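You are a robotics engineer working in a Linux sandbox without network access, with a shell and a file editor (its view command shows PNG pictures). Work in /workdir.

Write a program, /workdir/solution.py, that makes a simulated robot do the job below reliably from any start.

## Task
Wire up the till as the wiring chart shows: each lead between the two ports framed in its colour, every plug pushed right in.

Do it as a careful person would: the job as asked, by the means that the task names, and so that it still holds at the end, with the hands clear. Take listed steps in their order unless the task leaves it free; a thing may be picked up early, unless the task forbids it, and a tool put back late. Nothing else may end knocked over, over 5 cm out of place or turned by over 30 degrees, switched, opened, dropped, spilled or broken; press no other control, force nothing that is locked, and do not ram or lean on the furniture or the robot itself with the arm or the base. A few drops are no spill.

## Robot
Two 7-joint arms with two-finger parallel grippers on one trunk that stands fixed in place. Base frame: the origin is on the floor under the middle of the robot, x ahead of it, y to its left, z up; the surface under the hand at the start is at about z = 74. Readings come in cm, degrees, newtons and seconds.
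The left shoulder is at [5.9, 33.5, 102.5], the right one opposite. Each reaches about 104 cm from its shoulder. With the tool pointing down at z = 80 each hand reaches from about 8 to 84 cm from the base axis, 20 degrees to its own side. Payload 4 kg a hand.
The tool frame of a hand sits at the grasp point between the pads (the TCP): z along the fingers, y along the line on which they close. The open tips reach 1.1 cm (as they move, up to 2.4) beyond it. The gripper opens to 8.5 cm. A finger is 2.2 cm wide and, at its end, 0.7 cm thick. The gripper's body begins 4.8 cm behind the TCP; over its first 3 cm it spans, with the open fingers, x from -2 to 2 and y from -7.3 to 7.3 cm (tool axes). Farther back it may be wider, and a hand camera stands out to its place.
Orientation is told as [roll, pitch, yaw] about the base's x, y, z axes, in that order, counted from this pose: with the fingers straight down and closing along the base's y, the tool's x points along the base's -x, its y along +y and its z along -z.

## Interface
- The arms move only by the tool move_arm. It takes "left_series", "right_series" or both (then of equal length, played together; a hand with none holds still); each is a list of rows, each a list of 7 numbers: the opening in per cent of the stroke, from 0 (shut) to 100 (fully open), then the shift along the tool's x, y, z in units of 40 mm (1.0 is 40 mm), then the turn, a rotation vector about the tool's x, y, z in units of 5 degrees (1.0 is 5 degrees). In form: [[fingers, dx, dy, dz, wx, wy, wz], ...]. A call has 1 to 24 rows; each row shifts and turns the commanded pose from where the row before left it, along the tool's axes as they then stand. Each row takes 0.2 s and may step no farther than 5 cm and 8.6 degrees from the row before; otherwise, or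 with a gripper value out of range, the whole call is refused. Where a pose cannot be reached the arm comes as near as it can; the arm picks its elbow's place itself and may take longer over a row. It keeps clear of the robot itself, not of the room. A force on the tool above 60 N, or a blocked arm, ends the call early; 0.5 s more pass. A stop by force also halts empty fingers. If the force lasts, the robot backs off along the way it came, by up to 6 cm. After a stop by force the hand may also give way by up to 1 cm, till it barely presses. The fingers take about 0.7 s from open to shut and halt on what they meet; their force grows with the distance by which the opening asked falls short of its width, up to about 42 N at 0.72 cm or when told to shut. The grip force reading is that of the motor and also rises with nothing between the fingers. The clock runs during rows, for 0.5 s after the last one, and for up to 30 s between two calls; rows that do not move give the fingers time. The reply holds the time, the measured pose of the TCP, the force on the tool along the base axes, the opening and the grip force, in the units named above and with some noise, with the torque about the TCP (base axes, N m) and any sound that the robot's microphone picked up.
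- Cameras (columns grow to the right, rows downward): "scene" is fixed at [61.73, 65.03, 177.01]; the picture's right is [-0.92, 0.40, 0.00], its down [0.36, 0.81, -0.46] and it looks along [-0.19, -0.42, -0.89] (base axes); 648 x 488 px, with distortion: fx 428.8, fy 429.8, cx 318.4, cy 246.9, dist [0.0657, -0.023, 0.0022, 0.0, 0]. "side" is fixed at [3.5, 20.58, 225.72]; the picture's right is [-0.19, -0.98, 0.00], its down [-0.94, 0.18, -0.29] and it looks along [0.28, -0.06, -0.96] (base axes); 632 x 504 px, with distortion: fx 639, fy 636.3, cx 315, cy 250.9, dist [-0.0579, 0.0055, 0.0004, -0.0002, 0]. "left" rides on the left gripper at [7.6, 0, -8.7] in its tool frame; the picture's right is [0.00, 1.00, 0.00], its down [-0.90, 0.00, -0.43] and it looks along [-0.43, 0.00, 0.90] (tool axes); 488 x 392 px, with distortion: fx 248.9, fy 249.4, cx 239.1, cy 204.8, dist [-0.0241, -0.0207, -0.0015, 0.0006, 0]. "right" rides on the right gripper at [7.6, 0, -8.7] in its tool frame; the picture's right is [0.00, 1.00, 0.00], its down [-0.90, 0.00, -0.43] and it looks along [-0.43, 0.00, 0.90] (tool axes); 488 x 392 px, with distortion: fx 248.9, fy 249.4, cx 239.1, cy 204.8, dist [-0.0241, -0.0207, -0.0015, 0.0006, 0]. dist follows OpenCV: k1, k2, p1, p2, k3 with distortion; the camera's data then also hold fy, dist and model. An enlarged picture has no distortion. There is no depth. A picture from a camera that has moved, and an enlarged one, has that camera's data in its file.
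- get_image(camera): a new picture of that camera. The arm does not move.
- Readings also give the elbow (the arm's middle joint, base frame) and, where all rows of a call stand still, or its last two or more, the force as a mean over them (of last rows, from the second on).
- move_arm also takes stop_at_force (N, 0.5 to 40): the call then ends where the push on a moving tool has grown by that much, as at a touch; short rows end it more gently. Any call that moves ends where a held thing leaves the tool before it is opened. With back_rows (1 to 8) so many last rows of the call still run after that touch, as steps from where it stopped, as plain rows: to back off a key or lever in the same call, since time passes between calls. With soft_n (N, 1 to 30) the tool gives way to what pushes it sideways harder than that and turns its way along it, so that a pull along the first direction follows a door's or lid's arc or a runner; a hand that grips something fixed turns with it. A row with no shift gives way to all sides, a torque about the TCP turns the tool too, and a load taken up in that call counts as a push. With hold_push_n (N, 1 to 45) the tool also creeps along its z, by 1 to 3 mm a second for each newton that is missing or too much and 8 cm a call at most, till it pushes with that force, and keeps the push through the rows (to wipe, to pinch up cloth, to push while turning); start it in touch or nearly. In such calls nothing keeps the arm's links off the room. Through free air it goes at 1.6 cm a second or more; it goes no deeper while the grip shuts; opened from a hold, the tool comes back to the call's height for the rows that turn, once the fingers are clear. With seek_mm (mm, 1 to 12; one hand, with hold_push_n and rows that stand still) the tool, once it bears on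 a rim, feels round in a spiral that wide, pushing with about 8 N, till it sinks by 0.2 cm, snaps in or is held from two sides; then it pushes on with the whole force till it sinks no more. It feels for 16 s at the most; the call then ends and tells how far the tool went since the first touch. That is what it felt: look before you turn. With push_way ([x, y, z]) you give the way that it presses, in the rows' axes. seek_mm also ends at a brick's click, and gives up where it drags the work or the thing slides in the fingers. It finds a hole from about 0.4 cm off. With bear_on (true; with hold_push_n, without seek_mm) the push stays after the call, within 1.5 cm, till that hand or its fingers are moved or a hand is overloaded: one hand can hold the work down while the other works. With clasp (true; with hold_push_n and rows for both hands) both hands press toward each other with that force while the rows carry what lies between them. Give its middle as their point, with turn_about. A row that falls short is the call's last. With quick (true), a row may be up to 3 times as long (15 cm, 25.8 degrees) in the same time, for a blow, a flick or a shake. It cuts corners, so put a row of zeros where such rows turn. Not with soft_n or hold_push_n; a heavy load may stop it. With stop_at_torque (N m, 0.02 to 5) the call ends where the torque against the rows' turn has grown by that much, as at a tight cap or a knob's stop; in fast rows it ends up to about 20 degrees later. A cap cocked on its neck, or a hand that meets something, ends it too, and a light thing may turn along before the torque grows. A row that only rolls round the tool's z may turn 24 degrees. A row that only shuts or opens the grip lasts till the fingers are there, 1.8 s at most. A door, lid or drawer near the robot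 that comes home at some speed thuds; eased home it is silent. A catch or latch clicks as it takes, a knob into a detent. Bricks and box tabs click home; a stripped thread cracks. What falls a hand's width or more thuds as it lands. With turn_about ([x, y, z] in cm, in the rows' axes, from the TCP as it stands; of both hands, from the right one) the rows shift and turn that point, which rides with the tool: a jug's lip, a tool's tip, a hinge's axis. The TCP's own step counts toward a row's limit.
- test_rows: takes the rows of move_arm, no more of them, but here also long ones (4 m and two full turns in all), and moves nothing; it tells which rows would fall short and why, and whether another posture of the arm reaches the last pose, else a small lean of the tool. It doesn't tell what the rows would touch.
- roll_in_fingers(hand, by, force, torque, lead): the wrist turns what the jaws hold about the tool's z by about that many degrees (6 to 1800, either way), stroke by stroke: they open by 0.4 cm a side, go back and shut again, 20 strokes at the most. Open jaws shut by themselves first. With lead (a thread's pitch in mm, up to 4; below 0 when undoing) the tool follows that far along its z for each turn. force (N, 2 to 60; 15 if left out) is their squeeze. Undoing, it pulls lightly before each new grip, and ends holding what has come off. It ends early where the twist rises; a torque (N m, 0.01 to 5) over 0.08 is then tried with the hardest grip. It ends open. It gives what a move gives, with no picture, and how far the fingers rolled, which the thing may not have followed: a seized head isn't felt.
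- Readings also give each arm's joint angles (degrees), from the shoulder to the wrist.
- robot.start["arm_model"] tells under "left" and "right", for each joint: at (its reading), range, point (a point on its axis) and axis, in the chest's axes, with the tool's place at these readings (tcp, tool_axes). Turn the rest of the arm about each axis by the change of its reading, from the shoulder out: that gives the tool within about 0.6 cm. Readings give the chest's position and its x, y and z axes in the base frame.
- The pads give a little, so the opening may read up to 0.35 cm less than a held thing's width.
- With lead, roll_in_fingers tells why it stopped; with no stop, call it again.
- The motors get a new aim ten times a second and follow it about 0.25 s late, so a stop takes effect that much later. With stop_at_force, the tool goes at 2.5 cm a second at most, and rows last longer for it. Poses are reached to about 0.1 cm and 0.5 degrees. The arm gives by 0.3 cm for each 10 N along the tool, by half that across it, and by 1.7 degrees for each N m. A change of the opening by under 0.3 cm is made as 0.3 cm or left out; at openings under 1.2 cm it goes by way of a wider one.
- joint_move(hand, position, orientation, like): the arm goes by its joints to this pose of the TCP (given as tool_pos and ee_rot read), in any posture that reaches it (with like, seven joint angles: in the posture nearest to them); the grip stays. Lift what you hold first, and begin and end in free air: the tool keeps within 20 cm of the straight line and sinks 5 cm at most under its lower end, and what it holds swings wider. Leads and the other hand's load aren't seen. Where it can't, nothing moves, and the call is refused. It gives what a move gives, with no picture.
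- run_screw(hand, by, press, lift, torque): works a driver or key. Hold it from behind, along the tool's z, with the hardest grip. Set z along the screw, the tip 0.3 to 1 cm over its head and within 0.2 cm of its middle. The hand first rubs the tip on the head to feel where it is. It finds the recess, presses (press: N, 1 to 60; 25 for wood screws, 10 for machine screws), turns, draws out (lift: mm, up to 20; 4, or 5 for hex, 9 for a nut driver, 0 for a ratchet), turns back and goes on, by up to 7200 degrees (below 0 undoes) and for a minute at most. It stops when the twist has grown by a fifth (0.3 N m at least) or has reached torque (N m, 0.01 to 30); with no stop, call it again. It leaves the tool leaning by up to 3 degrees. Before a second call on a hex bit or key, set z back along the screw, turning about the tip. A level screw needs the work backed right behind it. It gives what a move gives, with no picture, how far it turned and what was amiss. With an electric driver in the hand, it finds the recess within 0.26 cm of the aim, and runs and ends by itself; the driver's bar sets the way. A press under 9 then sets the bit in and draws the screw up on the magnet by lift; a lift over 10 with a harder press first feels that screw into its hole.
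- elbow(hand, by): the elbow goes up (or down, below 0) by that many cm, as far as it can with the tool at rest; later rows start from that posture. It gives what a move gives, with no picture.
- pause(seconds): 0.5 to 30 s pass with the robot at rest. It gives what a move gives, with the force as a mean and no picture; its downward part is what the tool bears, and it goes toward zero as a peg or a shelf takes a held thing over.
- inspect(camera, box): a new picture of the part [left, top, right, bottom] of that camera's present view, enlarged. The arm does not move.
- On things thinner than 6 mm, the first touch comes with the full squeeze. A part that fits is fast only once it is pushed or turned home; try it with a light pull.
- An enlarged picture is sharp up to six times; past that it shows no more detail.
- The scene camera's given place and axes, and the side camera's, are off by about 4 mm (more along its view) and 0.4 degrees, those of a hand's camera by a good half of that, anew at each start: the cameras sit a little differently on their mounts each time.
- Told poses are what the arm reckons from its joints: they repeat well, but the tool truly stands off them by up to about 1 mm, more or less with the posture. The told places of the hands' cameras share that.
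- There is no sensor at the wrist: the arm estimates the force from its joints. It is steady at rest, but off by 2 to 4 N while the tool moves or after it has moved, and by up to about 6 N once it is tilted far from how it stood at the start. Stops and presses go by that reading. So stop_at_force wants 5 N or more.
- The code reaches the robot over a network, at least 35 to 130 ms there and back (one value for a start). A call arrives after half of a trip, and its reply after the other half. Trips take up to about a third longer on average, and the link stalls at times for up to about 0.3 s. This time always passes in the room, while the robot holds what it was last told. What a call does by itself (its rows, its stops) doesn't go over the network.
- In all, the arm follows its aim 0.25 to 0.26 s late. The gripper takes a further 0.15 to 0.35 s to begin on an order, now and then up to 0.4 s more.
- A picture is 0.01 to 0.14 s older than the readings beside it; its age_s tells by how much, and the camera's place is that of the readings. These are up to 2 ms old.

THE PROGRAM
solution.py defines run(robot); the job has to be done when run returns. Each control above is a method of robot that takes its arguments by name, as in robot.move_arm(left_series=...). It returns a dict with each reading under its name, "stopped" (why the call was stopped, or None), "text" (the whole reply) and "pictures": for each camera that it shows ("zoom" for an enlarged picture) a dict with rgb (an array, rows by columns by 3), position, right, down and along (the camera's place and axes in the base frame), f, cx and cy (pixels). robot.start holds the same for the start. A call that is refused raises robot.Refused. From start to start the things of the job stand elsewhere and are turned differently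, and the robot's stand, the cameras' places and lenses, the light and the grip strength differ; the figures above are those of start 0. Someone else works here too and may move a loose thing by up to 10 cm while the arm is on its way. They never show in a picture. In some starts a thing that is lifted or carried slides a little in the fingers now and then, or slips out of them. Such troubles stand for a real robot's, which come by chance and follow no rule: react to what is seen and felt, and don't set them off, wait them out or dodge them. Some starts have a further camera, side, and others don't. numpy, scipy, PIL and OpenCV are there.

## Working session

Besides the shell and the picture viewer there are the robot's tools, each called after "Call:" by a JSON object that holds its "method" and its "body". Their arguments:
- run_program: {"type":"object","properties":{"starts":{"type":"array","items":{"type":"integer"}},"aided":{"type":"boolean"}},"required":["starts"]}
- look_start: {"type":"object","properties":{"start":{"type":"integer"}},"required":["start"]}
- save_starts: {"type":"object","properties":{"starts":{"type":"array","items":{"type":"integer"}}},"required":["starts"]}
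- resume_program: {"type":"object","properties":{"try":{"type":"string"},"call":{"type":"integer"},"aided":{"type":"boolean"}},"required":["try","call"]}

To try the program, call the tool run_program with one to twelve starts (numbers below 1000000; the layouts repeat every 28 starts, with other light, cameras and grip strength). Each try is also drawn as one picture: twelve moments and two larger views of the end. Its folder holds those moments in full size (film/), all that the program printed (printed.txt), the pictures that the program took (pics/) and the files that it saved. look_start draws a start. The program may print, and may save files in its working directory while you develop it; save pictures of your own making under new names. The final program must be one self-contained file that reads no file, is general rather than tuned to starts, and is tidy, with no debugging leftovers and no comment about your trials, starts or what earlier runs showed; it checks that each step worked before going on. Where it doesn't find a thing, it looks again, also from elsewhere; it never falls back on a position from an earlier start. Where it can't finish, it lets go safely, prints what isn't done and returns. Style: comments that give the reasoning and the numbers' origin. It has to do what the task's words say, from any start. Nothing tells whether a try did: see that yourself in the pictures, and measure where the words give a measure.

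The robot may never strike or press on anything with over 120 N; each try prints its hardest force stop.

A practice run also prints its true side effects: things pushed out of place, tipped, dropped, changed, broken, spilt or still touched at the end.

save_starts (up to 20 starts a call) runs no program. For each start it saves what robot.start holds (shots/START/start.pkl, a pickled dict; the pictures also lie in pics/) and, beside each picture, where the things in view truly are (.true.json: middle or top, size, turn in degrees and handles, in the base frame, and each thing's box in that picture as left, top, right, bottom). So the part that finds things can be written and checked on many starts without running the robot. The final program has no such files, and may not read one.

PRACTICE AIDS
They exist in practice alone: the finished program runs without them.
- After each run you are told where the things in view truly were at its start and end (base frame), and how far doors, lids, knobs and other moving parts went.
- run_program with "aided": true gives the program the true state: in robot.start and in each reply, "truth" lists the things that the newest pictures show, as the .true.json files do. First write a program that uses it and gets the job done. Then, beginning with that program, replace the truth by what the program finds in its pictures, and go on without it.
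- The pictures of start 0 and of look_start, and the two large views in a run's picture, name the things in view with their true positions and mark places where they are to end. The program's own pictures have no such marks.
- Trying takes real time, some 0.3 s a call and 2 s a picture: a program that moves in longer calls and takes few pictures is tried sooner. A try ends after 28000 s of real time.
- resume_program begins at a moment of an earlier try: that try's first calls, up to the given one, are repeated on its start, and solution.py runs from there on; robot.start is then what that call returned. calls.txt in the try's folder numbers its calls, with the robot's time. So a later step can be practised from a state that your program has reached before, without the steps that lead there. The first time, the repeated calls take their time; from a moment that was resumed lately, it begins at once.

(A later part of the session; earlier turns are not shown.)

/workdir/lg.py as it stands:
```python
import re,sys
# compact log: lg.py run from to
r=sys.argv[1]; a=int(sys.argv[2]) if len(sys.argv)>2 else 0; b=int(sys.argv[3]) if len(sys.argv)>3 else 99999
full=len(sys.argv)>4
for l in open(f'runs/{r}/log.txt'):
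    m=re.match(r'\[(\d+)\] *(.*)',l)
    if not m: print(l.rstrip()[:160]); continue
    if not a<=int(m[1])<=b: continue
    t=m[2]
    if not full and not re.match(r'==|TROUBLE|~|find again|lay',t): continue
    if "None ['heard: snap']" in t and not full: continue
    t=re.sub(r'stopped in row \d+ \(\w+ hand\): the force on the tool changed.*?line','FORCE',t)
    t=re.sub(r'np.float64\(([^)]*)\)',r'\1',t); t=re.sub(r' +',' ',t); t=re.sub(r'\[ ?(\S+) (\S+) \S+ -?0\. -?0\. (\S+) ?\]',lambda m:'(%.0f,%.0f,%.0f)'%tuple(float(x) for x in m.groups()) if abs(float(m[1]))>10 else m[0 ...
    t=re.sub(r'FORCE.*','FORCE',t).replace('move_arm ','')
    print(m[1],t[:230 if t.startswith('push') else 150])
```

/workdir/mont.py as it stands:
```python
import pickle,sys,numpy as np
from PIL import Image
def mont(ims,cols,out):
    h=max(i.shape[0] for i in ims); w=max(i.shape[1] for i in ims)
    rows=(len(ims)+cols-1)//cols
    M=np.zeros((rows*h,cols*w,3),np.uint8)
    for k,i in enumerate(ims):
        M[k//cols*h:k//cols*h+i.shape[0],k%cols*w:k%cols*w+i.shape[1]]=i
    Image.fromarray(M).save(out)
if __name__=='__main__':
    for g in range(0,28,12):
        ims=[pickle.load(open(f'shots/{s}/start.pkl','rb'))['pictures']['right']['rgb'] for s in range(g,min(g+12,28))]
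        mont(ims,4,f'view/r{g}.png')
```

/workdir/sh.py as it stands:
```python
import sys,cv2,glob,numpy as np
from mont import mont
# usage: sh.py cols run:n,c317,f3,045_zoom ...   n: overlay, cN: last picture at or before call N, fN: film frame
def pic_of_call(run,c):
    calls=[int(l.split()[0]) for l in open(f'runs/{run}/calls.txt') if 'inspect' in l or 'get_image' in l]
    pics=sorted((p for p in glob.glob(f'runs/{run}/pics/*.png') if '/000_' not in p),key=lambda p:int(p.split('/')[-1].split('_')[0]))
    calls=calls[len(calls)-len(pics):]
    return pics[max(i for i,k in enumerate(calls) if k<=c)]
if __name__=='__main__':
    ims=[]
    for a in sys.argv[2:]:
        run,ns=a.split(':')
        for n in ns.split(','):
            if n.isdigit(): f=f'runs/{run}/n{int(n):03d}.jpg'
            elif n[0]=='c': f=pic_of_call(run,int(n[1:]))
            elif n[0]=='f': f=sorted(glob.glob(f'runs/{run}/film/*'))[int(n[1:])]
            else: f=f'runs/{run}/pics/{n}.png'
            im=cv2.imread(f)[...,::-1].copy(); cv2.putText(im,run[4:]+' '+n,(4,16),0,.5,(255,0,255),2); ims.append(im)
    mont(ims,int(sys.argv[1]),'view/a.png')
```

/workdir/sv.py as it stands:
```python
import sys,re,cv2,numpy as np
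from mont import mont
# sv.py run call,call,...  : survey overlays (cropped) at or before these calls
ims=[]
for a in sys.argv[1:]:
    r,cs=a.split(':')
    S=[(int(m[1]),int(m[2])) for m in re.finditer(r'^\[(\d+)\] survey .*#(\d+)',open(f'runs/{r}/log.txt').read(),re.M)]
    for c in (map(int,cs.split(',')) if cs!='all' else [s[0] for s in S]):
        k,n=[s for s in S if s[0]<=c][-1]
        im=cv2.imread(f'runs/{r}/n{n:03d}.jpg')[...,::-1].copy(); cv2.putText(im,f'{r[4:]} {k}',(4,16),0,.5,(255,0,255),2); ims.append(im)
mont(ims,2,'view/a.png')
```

View /workdir/view/a.png

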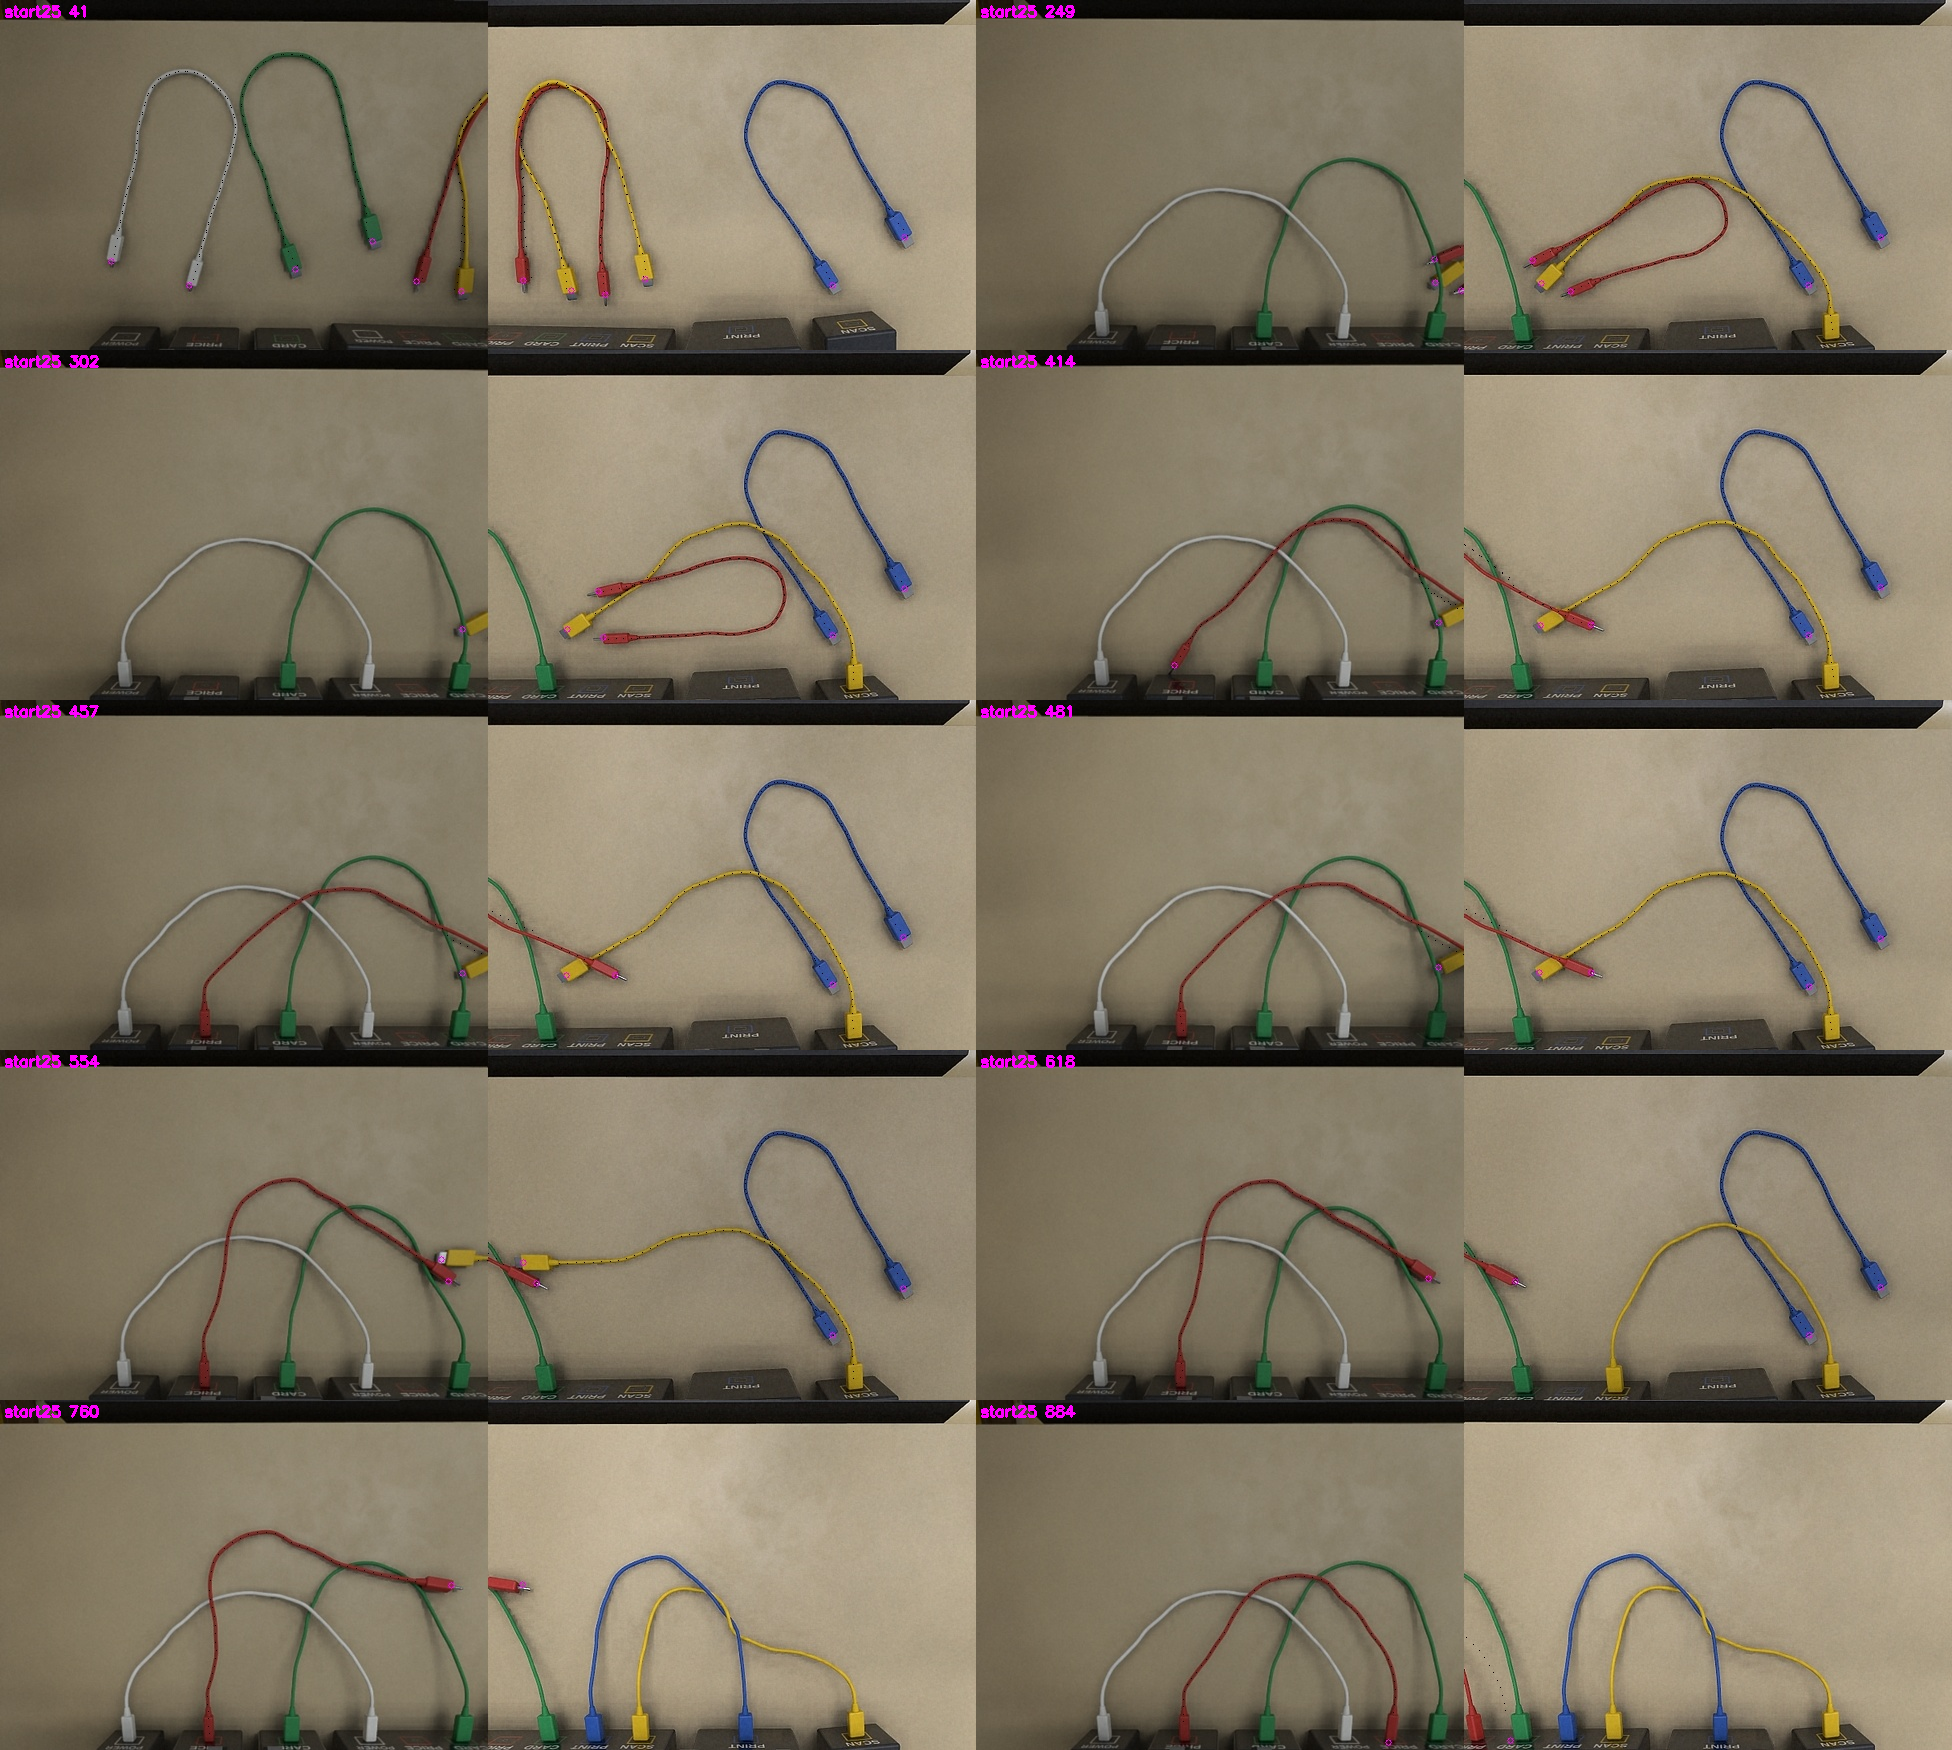

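```bash
cd /workdir && grep -E "\] (port|table|camera|gauge)" runs/021_start25/log.txt | head -22 | cut -c1-120; grep -E "push" runs/021_start25/log.txt | sed -n 6,8p | cut -c1-700; python sh.py 4 021_start25:60,61,62,63,64,65,117,118,119,128,136,137
```

```text
[6] camera right [-0.11  0.02  0.6 ]  #1
[10] camera left [-0.01  0.02  0.64]  #2
[14] port white [ 51.33 -39.79  78.02   0.     0.    -0.16] 1.00  #3
[15] port white [ 50.66 -10.99  78.14   0.     0.    -1.34] 1.00  #4
[16] port red [ 51.32 -30.2   78.07   0.     0.    -0.3 ] 1.00  #5
[17] port red [ 51.69  -5.9   78.07   0.     0.   -42.19] 0.71  #6
[18] port green [ 51.31 -20.51  78.14   0.     0.    -0.07] 1.00  #7
[19] port white [ 52.33   0.67  78.28   0.     0.   -32.99] 0.50  #8
[23] port yellow [49.47 36.2  78.08  0.    0.    7.37] 1.00  #9
[24] port blue [50.22 23.07 78.07  0.    0.    2.87] 1.00  #10
[25] port yellow [51.37 11.05 78.05  0.    0.   -1.3 ] 1.00  #11
[26] port green [51.15  0.06 78.05  0.    0.   -1.2 ] 1.00  #12
[27] port blue [51.25  5.56 78.07  0.    0.   -1.54] 1.00  #13
[27] table 74.07 face 51.28 -1.79 
[31] gauge right [ 51.32 -20.53  77.97   0.     0.    -0.58] 1.00  #14
[35] gauge left [51.25 11.05 78.    0.    0.   -1.16] 1.00  #15
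[402] port red [ 51.4  -30.33  78.14   0.     0.    -0.05] 1.00  #66
[403] port white [ 51.47 -39.84  78.02   0.     0.    -0.24] 0.83  #67
[404] port white [ 54.55 -18.08  77.69   0.     0.    47.69] 0.19  #68
[837] port white [54.46 -1.3  77.67  0.    0.   -1.03] 0.50  #129
[838] port white [54.35  2.03 77.75  0.    0.    0.12] 0.40  #130
[839] port red [54.01 -5.19 77.47  0.    0.   -7.95] 0.40  #131
[350] push -1.04/-0,0,0 -0.74/0,0,-0 -0.62/3,1,1 -0.54/7,2,1 -0.55/11,2,2 -0.55/15,2,4 -0.55/20,2,5 -0.55/24,2,6 -0.55/27,2,6 -0.57/31,3,5 -0.62/32,4,6 -0.62/31,6,4 -0.62/31,5,4 -0.58/31,4,6 -0.53/31,5,4 -0.50/30,4,2 -0.39/30,5,-1 -0.38/30,5,-1 -0.43/30,6,1 -0.48/27,4,0 -0.48/27,4,0  [0.   0.45 0.5 ] 1.20 
[386] push -1.11/0,-0,1 -0.74/1,1,0 -0.41/1,1,0 -0.14/1,1,-1 -0.02/5,-0,-2 -0.02/9,0,0 -0.02/13,1,2 -0.02/19,0,4 -0.02/23,2,5 0.03/26,2,4 0.05/29,2,4 0.00/30,3,3 -0.05/32,6,3 -0.07/33,6,5 -0.06/32,5,3 0.02/32,3,2 0.23/31,7,1 0.39/32,6,-2 2.81/12,2,1 2.80/15,2,2 2.81/20,2,5 2.82/24,2,7 2.82/29,2,7 2.82/34,3,9 2.82/33,3,4 2.80/33,7,3 2.79/33,6,4  [0.   0.48 0.5 ] 1.20 
[443] push -1.08/-1,0,1 -0.90/0,0,1 -0.63/2,1,-2 -0.48/5,1,-0 -0.19/5,1,-2 -0.11/7,2,-1 -0.04/11,2,1 0.08/14,2,2 0.44/12,2,1 heard: snap [0. 0. 0.] 1.20 
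```

View /workdir/view/a.png

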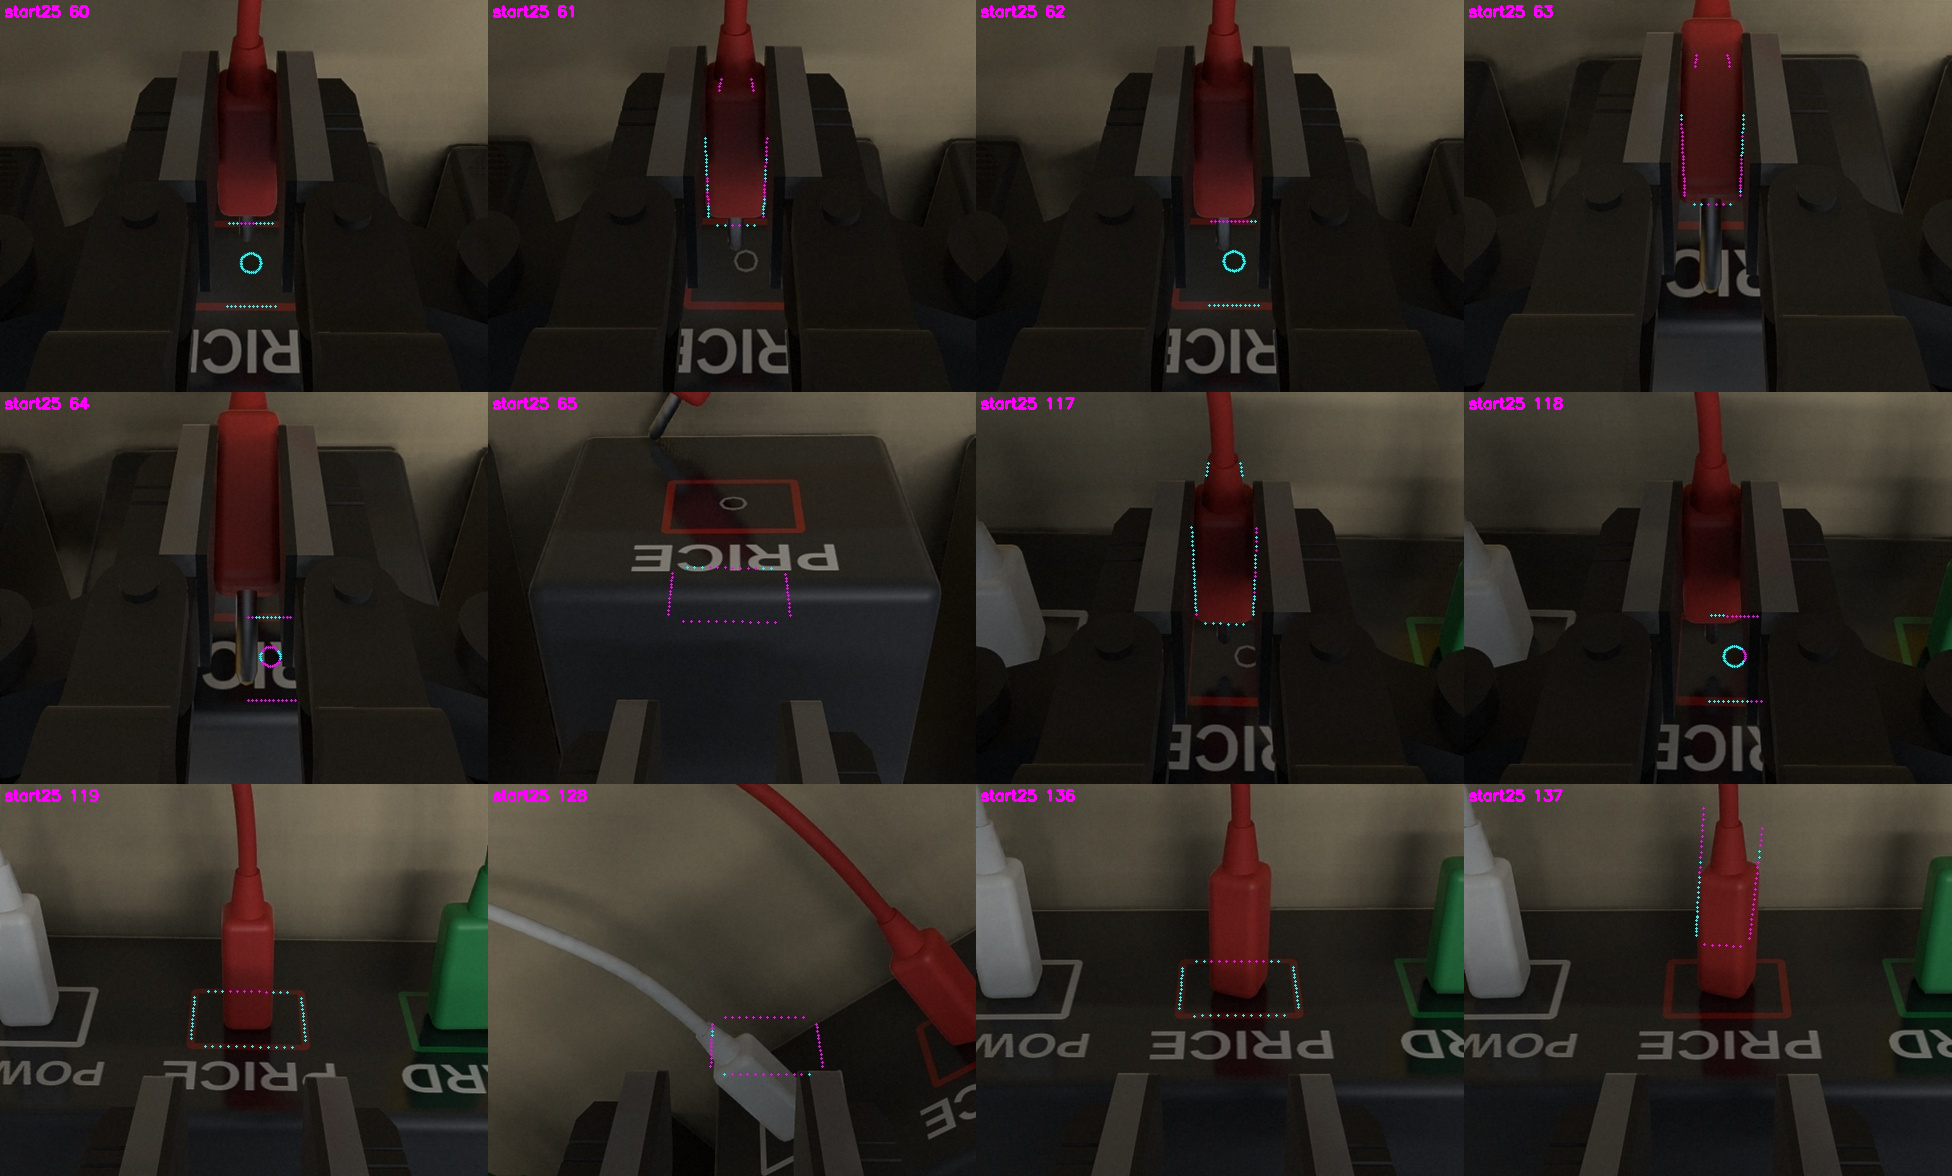

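```bash
cd /workdir && cat > ps.py <<'EOF'
import sys,re,glob,numpy as np
rows=[]
for d in sorted(sum((glob.glob(f'runs/{a}_*') for a in sys.argv[1].split(',')),[])):
    col=hand=None; L=[]
    for l in open(d+'/log.txt'):
        m=re.match(r"\[(\d+)\] == (\w+) \('(\w+)'",l)
        if m: col,hand=m[2],m[3]
        m=re.match(r'\[(\d+)\] push (.*)',l)
        if m:
            st=np.array([[float(x) for x in t] for t in re.findall(r'(-?[\d.]+)/(-?\d+),(-?\d+),(-?\d+)',m[2])])
            if not len(st): L.append(f'{col[0]}:-'); continue
            ok='snap' in m[2]
            L.append('%s%.0f%s'%(col[0],st[:,1].max(),'' if ok else '!'))
            if len(sys.argv)>2 and (not ok or st[:,1].max()>float(sys.argv[2])): rows.append(f"{d[5:]} {m[1]} {col} {hand} "+' '.join('%.2f/%d,%d,%d'%tuple(s) for s in st[st[:,1]>8])+' '+m[2][m[2].rindex('['):].strip()+(' SNAP' if ok else ' NO'))
    print(d[5:],' '.join(L))
print('\n'.join(rows))
EOF
python ps.py 021 29
```

```text
021_start1 w14 w11 b16 b14 r25 r20 g14 y18 g36
021_start12 w14 w13 g15 g22 r22 r22 b28 b17 y18 y16
021_start13 g20 w12 w12 g15 y22 y21 b16 b18 r20 r15! r37
021_start14 w16 y34 y16 g16 w13 b17 b15 r19 g14 r10
021_start16 w20 y16 y17 g13 w19 g10 r21 r18 b18 b15
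021_start18 y14 y30 w12 r25 r8 b12 b13 g18 g11 w12
021_start21 w16 b20 b20 w17 r35 g14 y18
021_start22 g15 w22 w15 y18 y21 b24 b24 g25 r15 r14
021_start25 g19 w13 w19 y14 g14 r32! r34! r14 y16 b17 b39 r21
021_start3 g16 g11 w14 w20 r22 b24 b27 r13 y20 y12
021_start7 g17 g23 y20 w12 w19 r19 r14 y14 b35 b41
021_start8 y13 w21 w11 y24 g23 r37 r16 g35 b13 b23
021_start1 778 green right -0.40/12,0,4 -0.22/13,1,3 -0.21/18,0,4 -0.17/22,0,6 0.04/22,-1,5 0.04/28,-2,6 0.09/29,-1,4 0.10/30,0,1 0.11/36,-2,4 0.11/36,-2,3 0.30/32,-1,0 [0.   0.   0.39] 1.80 SNAP
021_start13 569 red right -1.15/9,-1,2 -1.14/15,-2,5 [0. 0. 0.] 1.21 NO
021_start13 592 red right -0.75/10,-1,3 -0.73/16,-2,5 -0.71/21,-3,6 -0.71/25,-3,5 -0.70/29,-3,6 -0.67/35,-4,4 -0.66/34,-4,2 -0.65/37,-4,3 -0.65/37,-4,3 -0.28/32,-2,1 0.20/28,0,-2 [ 0.   -0.15  0.32] 1.21 SNAP
021_start14 137 yellow left -0.60/12,2,4 -0.34/14,3,4 -0.11/14,3,5 0.16/14,3,4 0.51/13,2,4 2.25/14,3,4 2.26/19,4,6 2.42/20,4,6 2.44/25,5,7 2.47/29,5,7 2.52/32,2,7 2.55/32,2,5 2.57/34,0,5 2.56/34,0,5 2.66/34,1,6 [0.  0.5 0.5] 1.80 SNAP
021_start18 211 yellow left 0.71/11,-1,4 0.82/15,0,6 0.95/17,1,6 1.05/20,2,7 1.17/21,3,5 1.50/20,4,4 1.52/24,4,4 1.62/28,3,6 1.67/29,4,6 1.70/29,2,2 1.73/30,0,3 [0.  0.5 0.5] 1.81 SNAP
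021_start21 279 red right -0.33/9,0,4 -0.30/13,0,6 -0.26/18,-1,6 -0.24/23,0,6 -0.24/27,-1,6 -0.23/32,-1,6 -0.17/32,-1,4 -0.14/32,-1,2 -0.14/35,0,2 -0.13/35,0,2 0.54/28,-1,-1 [0.   0.   0.46] 1.20 SNAP
021_start25 350 red right -0.55/11,2,2 -0.55/15,2,4 -0.55/20,2,5 -0.55/24,2,6 -0.55/27,2,6 -0.57/31,3,5 -0.62/32,4,6 -0.62/31,6,4 -0.62/31,5,4 -0.58/31,4,6 -0.53/31,5,4 -0.50/30,4,2 -0.39/30,5,-1 -0.38/30,5,-1 -0.43/30,6,1 -0.48/27,4,0 -0.48/27,4,0 [0.   0.45 0.5 ] 1.20 NO
021_start25 386 red right -0.02/9,0,0 -0.02/13,1,2 -0.02/19,0,4 -0.02/23,2,5 0.03/26,2,4 0.05/29,2,4 0.00/30,3,3 -0.05/32,6,3 -0.07/33,6,5 -0.06/32,5,3 0.02/32,3,2 0.23/31,7,1 0.39/32,6,-2 2.81/12,2,1 2.80/15,2,2 2.81/20,2,5 2.82/24,2,7 2.82/29,2,7 2.82/34,3,9 2.82/33,3,4 2.80/33,7,3 2.79/33,6,4 [0.   0.48 0.5 ] 1.20 NO
021_start25 722 blue left -0.36/9,-1,4 0.74/9,2,1 0.91/12,3,4 1.02/16,2,6 1.03/22,3,6 1.20/22,2,4 1.27/27,1,5 1.31/29,0,1 1.35/33,0,1 1.35/39,0,5 1.36/39,0,5 1.51/32,0,2 [0.   0.08 0.39] 1.72 SNAP
021_start7 432 blue left -0.64/10,2,4 -0.60/15,3,7 -0.49/17,4,6 -0.48/21,4,7 -0.47/27,5,8 -0.43/30,6,6 -0.41/35,4,7 0.03/33,4,4 [0.   0.23 0.5 ] 1.72 SNAP
021_start7 513 blue left -0.79/9,2,3 -0.49/9,1,3 0.43/9,0,3 0.87/11,-2,4 0.96/14,-1,6 1.05/19,-2,6 1.05/22,-1,7 1.06/27,-1,8 1.10/31,0,4 1.11/33,-1,3 1.12/35,-1,4 1.12/35,-1,4 1.30/36,-2,3 1.35/37,-1,4 1.43/35,0,6 1.51/35,0,7 1.52/41,0,9 1.56/39,-3,6 1.74/37,0,4 [ 0.   -0.09  0.5 ] 1.72 SNAP
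021_start8 281 red right -0.84/12,-1,4 -0.54/14,-3,2 -0.46/19,-3,4 -0.43/22,-1,4 -0.35/26,-2,6 -0.34/32,-3,6 -0.32/35,-3,4 -0.23/35,-3,2 -0.23/37,-2,3 -0.23/37,-2,3 0.22/33,-5,0 [ 0.   -0.    0.29] 1.20 SNAP
021_start8 549 green right -0.40/12,-2,4 -0.38/12,-2,4 -0.31/16,-3,5 -0.05/17,-3,3 -0.03/22,-4,4 -0.00/27,-6,4 0.02/31,-6,6 0.05/31,-4,3 0.05/35,-5,5 0.05/35,-5,5 0.26/30,-2,2 [ 0.   -0.38  0.38] 1.81 SNAP
```

```bash
cd /workdir && python lg.py 021_start21 | cut -c1-110 | grep -v "~ FORCE" | head -64; python sv.py 021_start21:41,210,250,330,380,430,480,540,620,760
```

```text
42 == white ('right', -12.0, True) (55,-34,-6) (59,-36,-4) 
89 == blue ('left', -12.0, True) (50,32,0) (61,28,-0) 
130 == blue ('left', -12.0, True) (50,22,-6) (61,10,0) 
188 == white ('right', -12.0, True) (55,-24,0) (61,-6,-0) 
245 == red ('right', -12.0, True) (55,-0,0) (61,-25,-0) 
296 == red ('left', -12.0, True) (54,9,42) (62,-2,-0) 
313 lay down (39,-12,0) 
328 find again red [array([61.35, -0.56, 78.05, 0. , 0. , -0.32])] 
348 == doubtful white (60,-4,-0) True 
382 == red ('right', -12.0, True) (40,-12,12) (62,-2,-0) 
402 lay down (48,-2,0) 
416 find again red [array([61.36, -0.55, 78.04, 0. , 0. , -0.24])] 
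422 == doubtful white (60,-4,-0) True 
438 == red ('right', -12.0, True) (49,-2,18) (62,-2,-0) 
453 lay down (44,-2,0) 
466 find again red [array([61.35, -0.56, 78.05, 0. , 0. , -0.22])] 
472 == doubtful white (60,-4,-0) True 
490 == red ('right', -12.0, True) (46,-1,36) (62,-2,-0) 
505 lay down (50,-2,0) 
518 find again red [array([61.35, -0.55, 78.02, 0. , 0. , -0.41])] 
524 == doubtful white (60,-4,-0) True 
540 == red ('right', -12.0, True) (50,-2,12) (62,-2,-0) 
555 lay down (48,-2,0) 
568 find again red [array([61.37, -0.56, 78.04, 0. , 0. , -0.48])] 
574 == doubtful white (60,-4,-0) True 
592 == red ('right', -12.0, True) (49,-1,24) (62,-2,-0) 
607 lay down (44,-0,0) 
620 find again red [array([61.39, -0.55, 78.01, 0. , 0. , -0.31])] 
626 == doubtful white (61,-4,-0) True 
644 == red ('right', -12.0, True) (47,1,36) (62,-2,-0) 
659 lay down (46,-2,0) 
672 find again red [array([61.36, -0.57, 78.02, 0. , 0. , -0.27])] 
678 == doubtful white (60,-4,-0) True 
694 == red ('right', -12.0, True) (48,-2,30) (62,-2,-0) 
711 lay down (46,-2,-25) 
724 find again red [array([61.35, -0.55, 78. , 0. , 0. , -0.19])] 
730 == doubtful white (60,-4,-0) True 
748 == red ('right', -12.0, True) (49,-1,18) (62,-2,-0) 
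763 lay down (48,-2,25) 
776 find again red [array([61.36, -0.58, 78.04, 0. , 0. , -0.47])] 
782 == doubtful white (60,-4,-0) True 
798 == red ('right', -12.0, True) (49,-3,18) (62,-2,-0) 
815 lay down (52,-0,0) 
827 == drag green (56,-7,0) hidden False hooks {'yellow': 2.7} grips 0 first False 
849 TROUBLE the fingers did not close on the green cord alone 
855 == drag green (56,-8,-6) hidden False hooks {'yellow': 2.8000000000000003} grips 0 first False 
889 == green ('right', -12.0, True) (46,-13,-48) (62,5,-0) 
926 == drag green (53,-5,-60) hidden False hooks {'yellow': 0.6000000000000001} grips 12 first False 
954 == green ('right', -12.0, True) (50,3,-102) (61,-16,-0) 
959 == drag green (50,3,-101) hidden False hooks {} grips 0 first False 
1002 == green ('right', -12.0, True) (50,3,-102) (61,-16,-0) 
1007 == drag green (50,3,-101) hidden False hooks {} grips 0 first False 
1044 == green ('right', -12.0, True) (50,3,-102) (61,-16,-0) 
1049 == drag green (50,3,-101) hidden False hooks {} grips 6 first False 
1092 == green ('right', -12.0, True) (50,3,-102) (61,-16,-0) 
1097 == drag green (50,3,-101) hidden False hooks {} grips 0 first False 
1134 == green ('right', -12.0, True) (50,3,-102) (61,-16,-0) 
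1139 == drag green (50,3,-102) hidden False hooks {} grips 6 first False 
1182 == green ('right', -12.0, True) (50,3,-102) (61,-16,-0) 
1187 == drag green (50,3,-101) hidden False hooks {} grips 6 first False 
1224 == green ('right', -12.0, True) (50,3,-102) (61,-16,-0) 
1229 == drag green (50,3,-102) hidden False hooks {} grips 6 first False 
1266 == green ('right', -12.0, True) (50,3,-102) (61,-16,-0) 
1271 == drag green (50,3,-101) hidden False hooks {} grips 6 first False 
```

View /workdir/view/a.png

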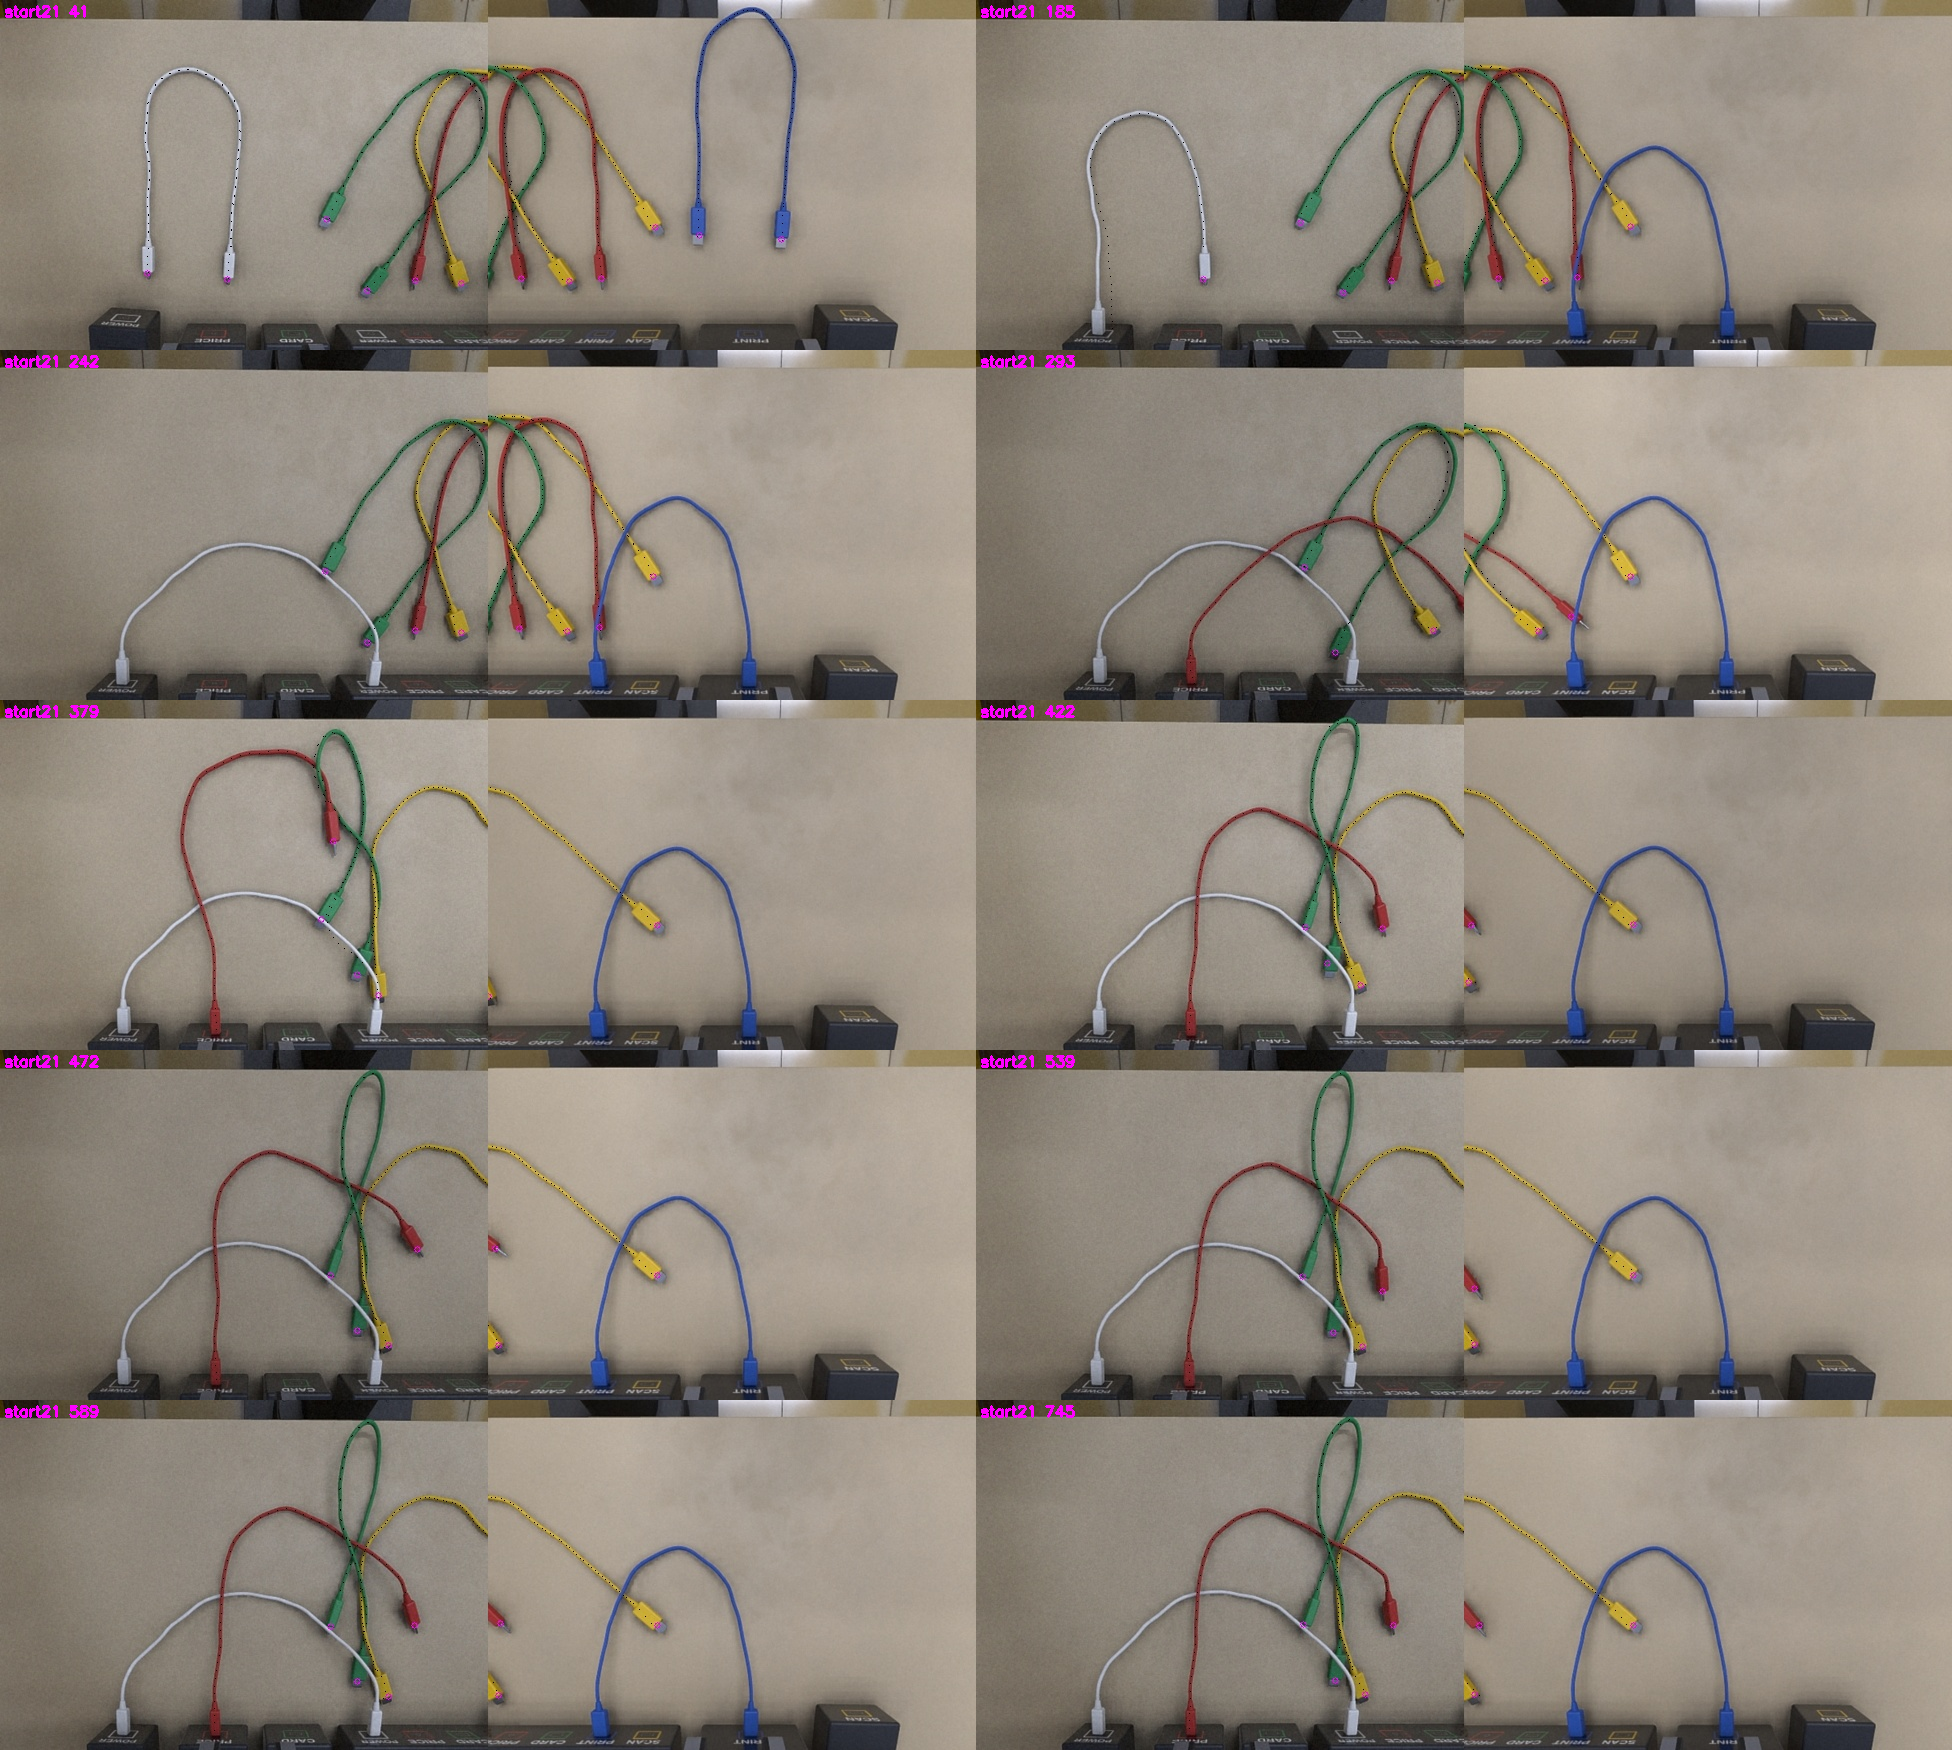

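```bash
cd /workdir && for d in runs/021_*; do echo -n "${d#runs/021_}: "; grep -E "^\[[0-9]{1,2}\] port" $d/log.txt | awk '{gsub(/[\[\]]/," "); if ($10<0.95) printf "%s(%s,%s,%s|%s|%s) ", $3,$4,$5,$9,$10,$11}'; echo; done; python sh.py 4 021_start25:6,8 021_start21:$(grep -E "^\[[0-9]{1,2}\] port" runs/021_start21/log.txt | awk '{gsub(/[\[\]#]/," "); if ($10<0.95) printf "%s,", $11}' | sed 's/,$//')
```

```text
start1: white(56.1,0.52,-40.61|0.35|#6) 
start12: white(66.15,-5.93,-42.19|0.62|#6) white(66.89,0.89,-32.59|0.38|#9) white(66.32,-2.31,40.08|0.44|#14) 
start13: 
start14: white(70.13,-5.56,-39.4|0.52|#9) white(69.46,-3.44,32.71|0.56|#13) blue(69.91,0.77,-18.18|0.40|#15) 
start16: red(66.29,-5.54,-42.18|0.73|#6) white(66.4,0.61,-32.85|0.46|#7) white(68.98,-18.72,-23.15|0.25|#8) 
start18: white(56.41,-1.69,-37.24|0.54|#7) 
start21: red(62.,-1.33,-38.18|0.69|#6) red(62.19,-2.7,38.56|0.79|#10) 
start22: white(67.89,1.37,-42.17|0.31|#8) 
start25: red(51.69,-5.9,-42.19|0.71|#6) white(52.33,0.67,-32.99|0.50|#8) 
start3: red(61.97,-1.46,-37.87|0.65|#6) red(62.09,-2.73,39.32|0.67|#11) 
start7: 
start8: 
```

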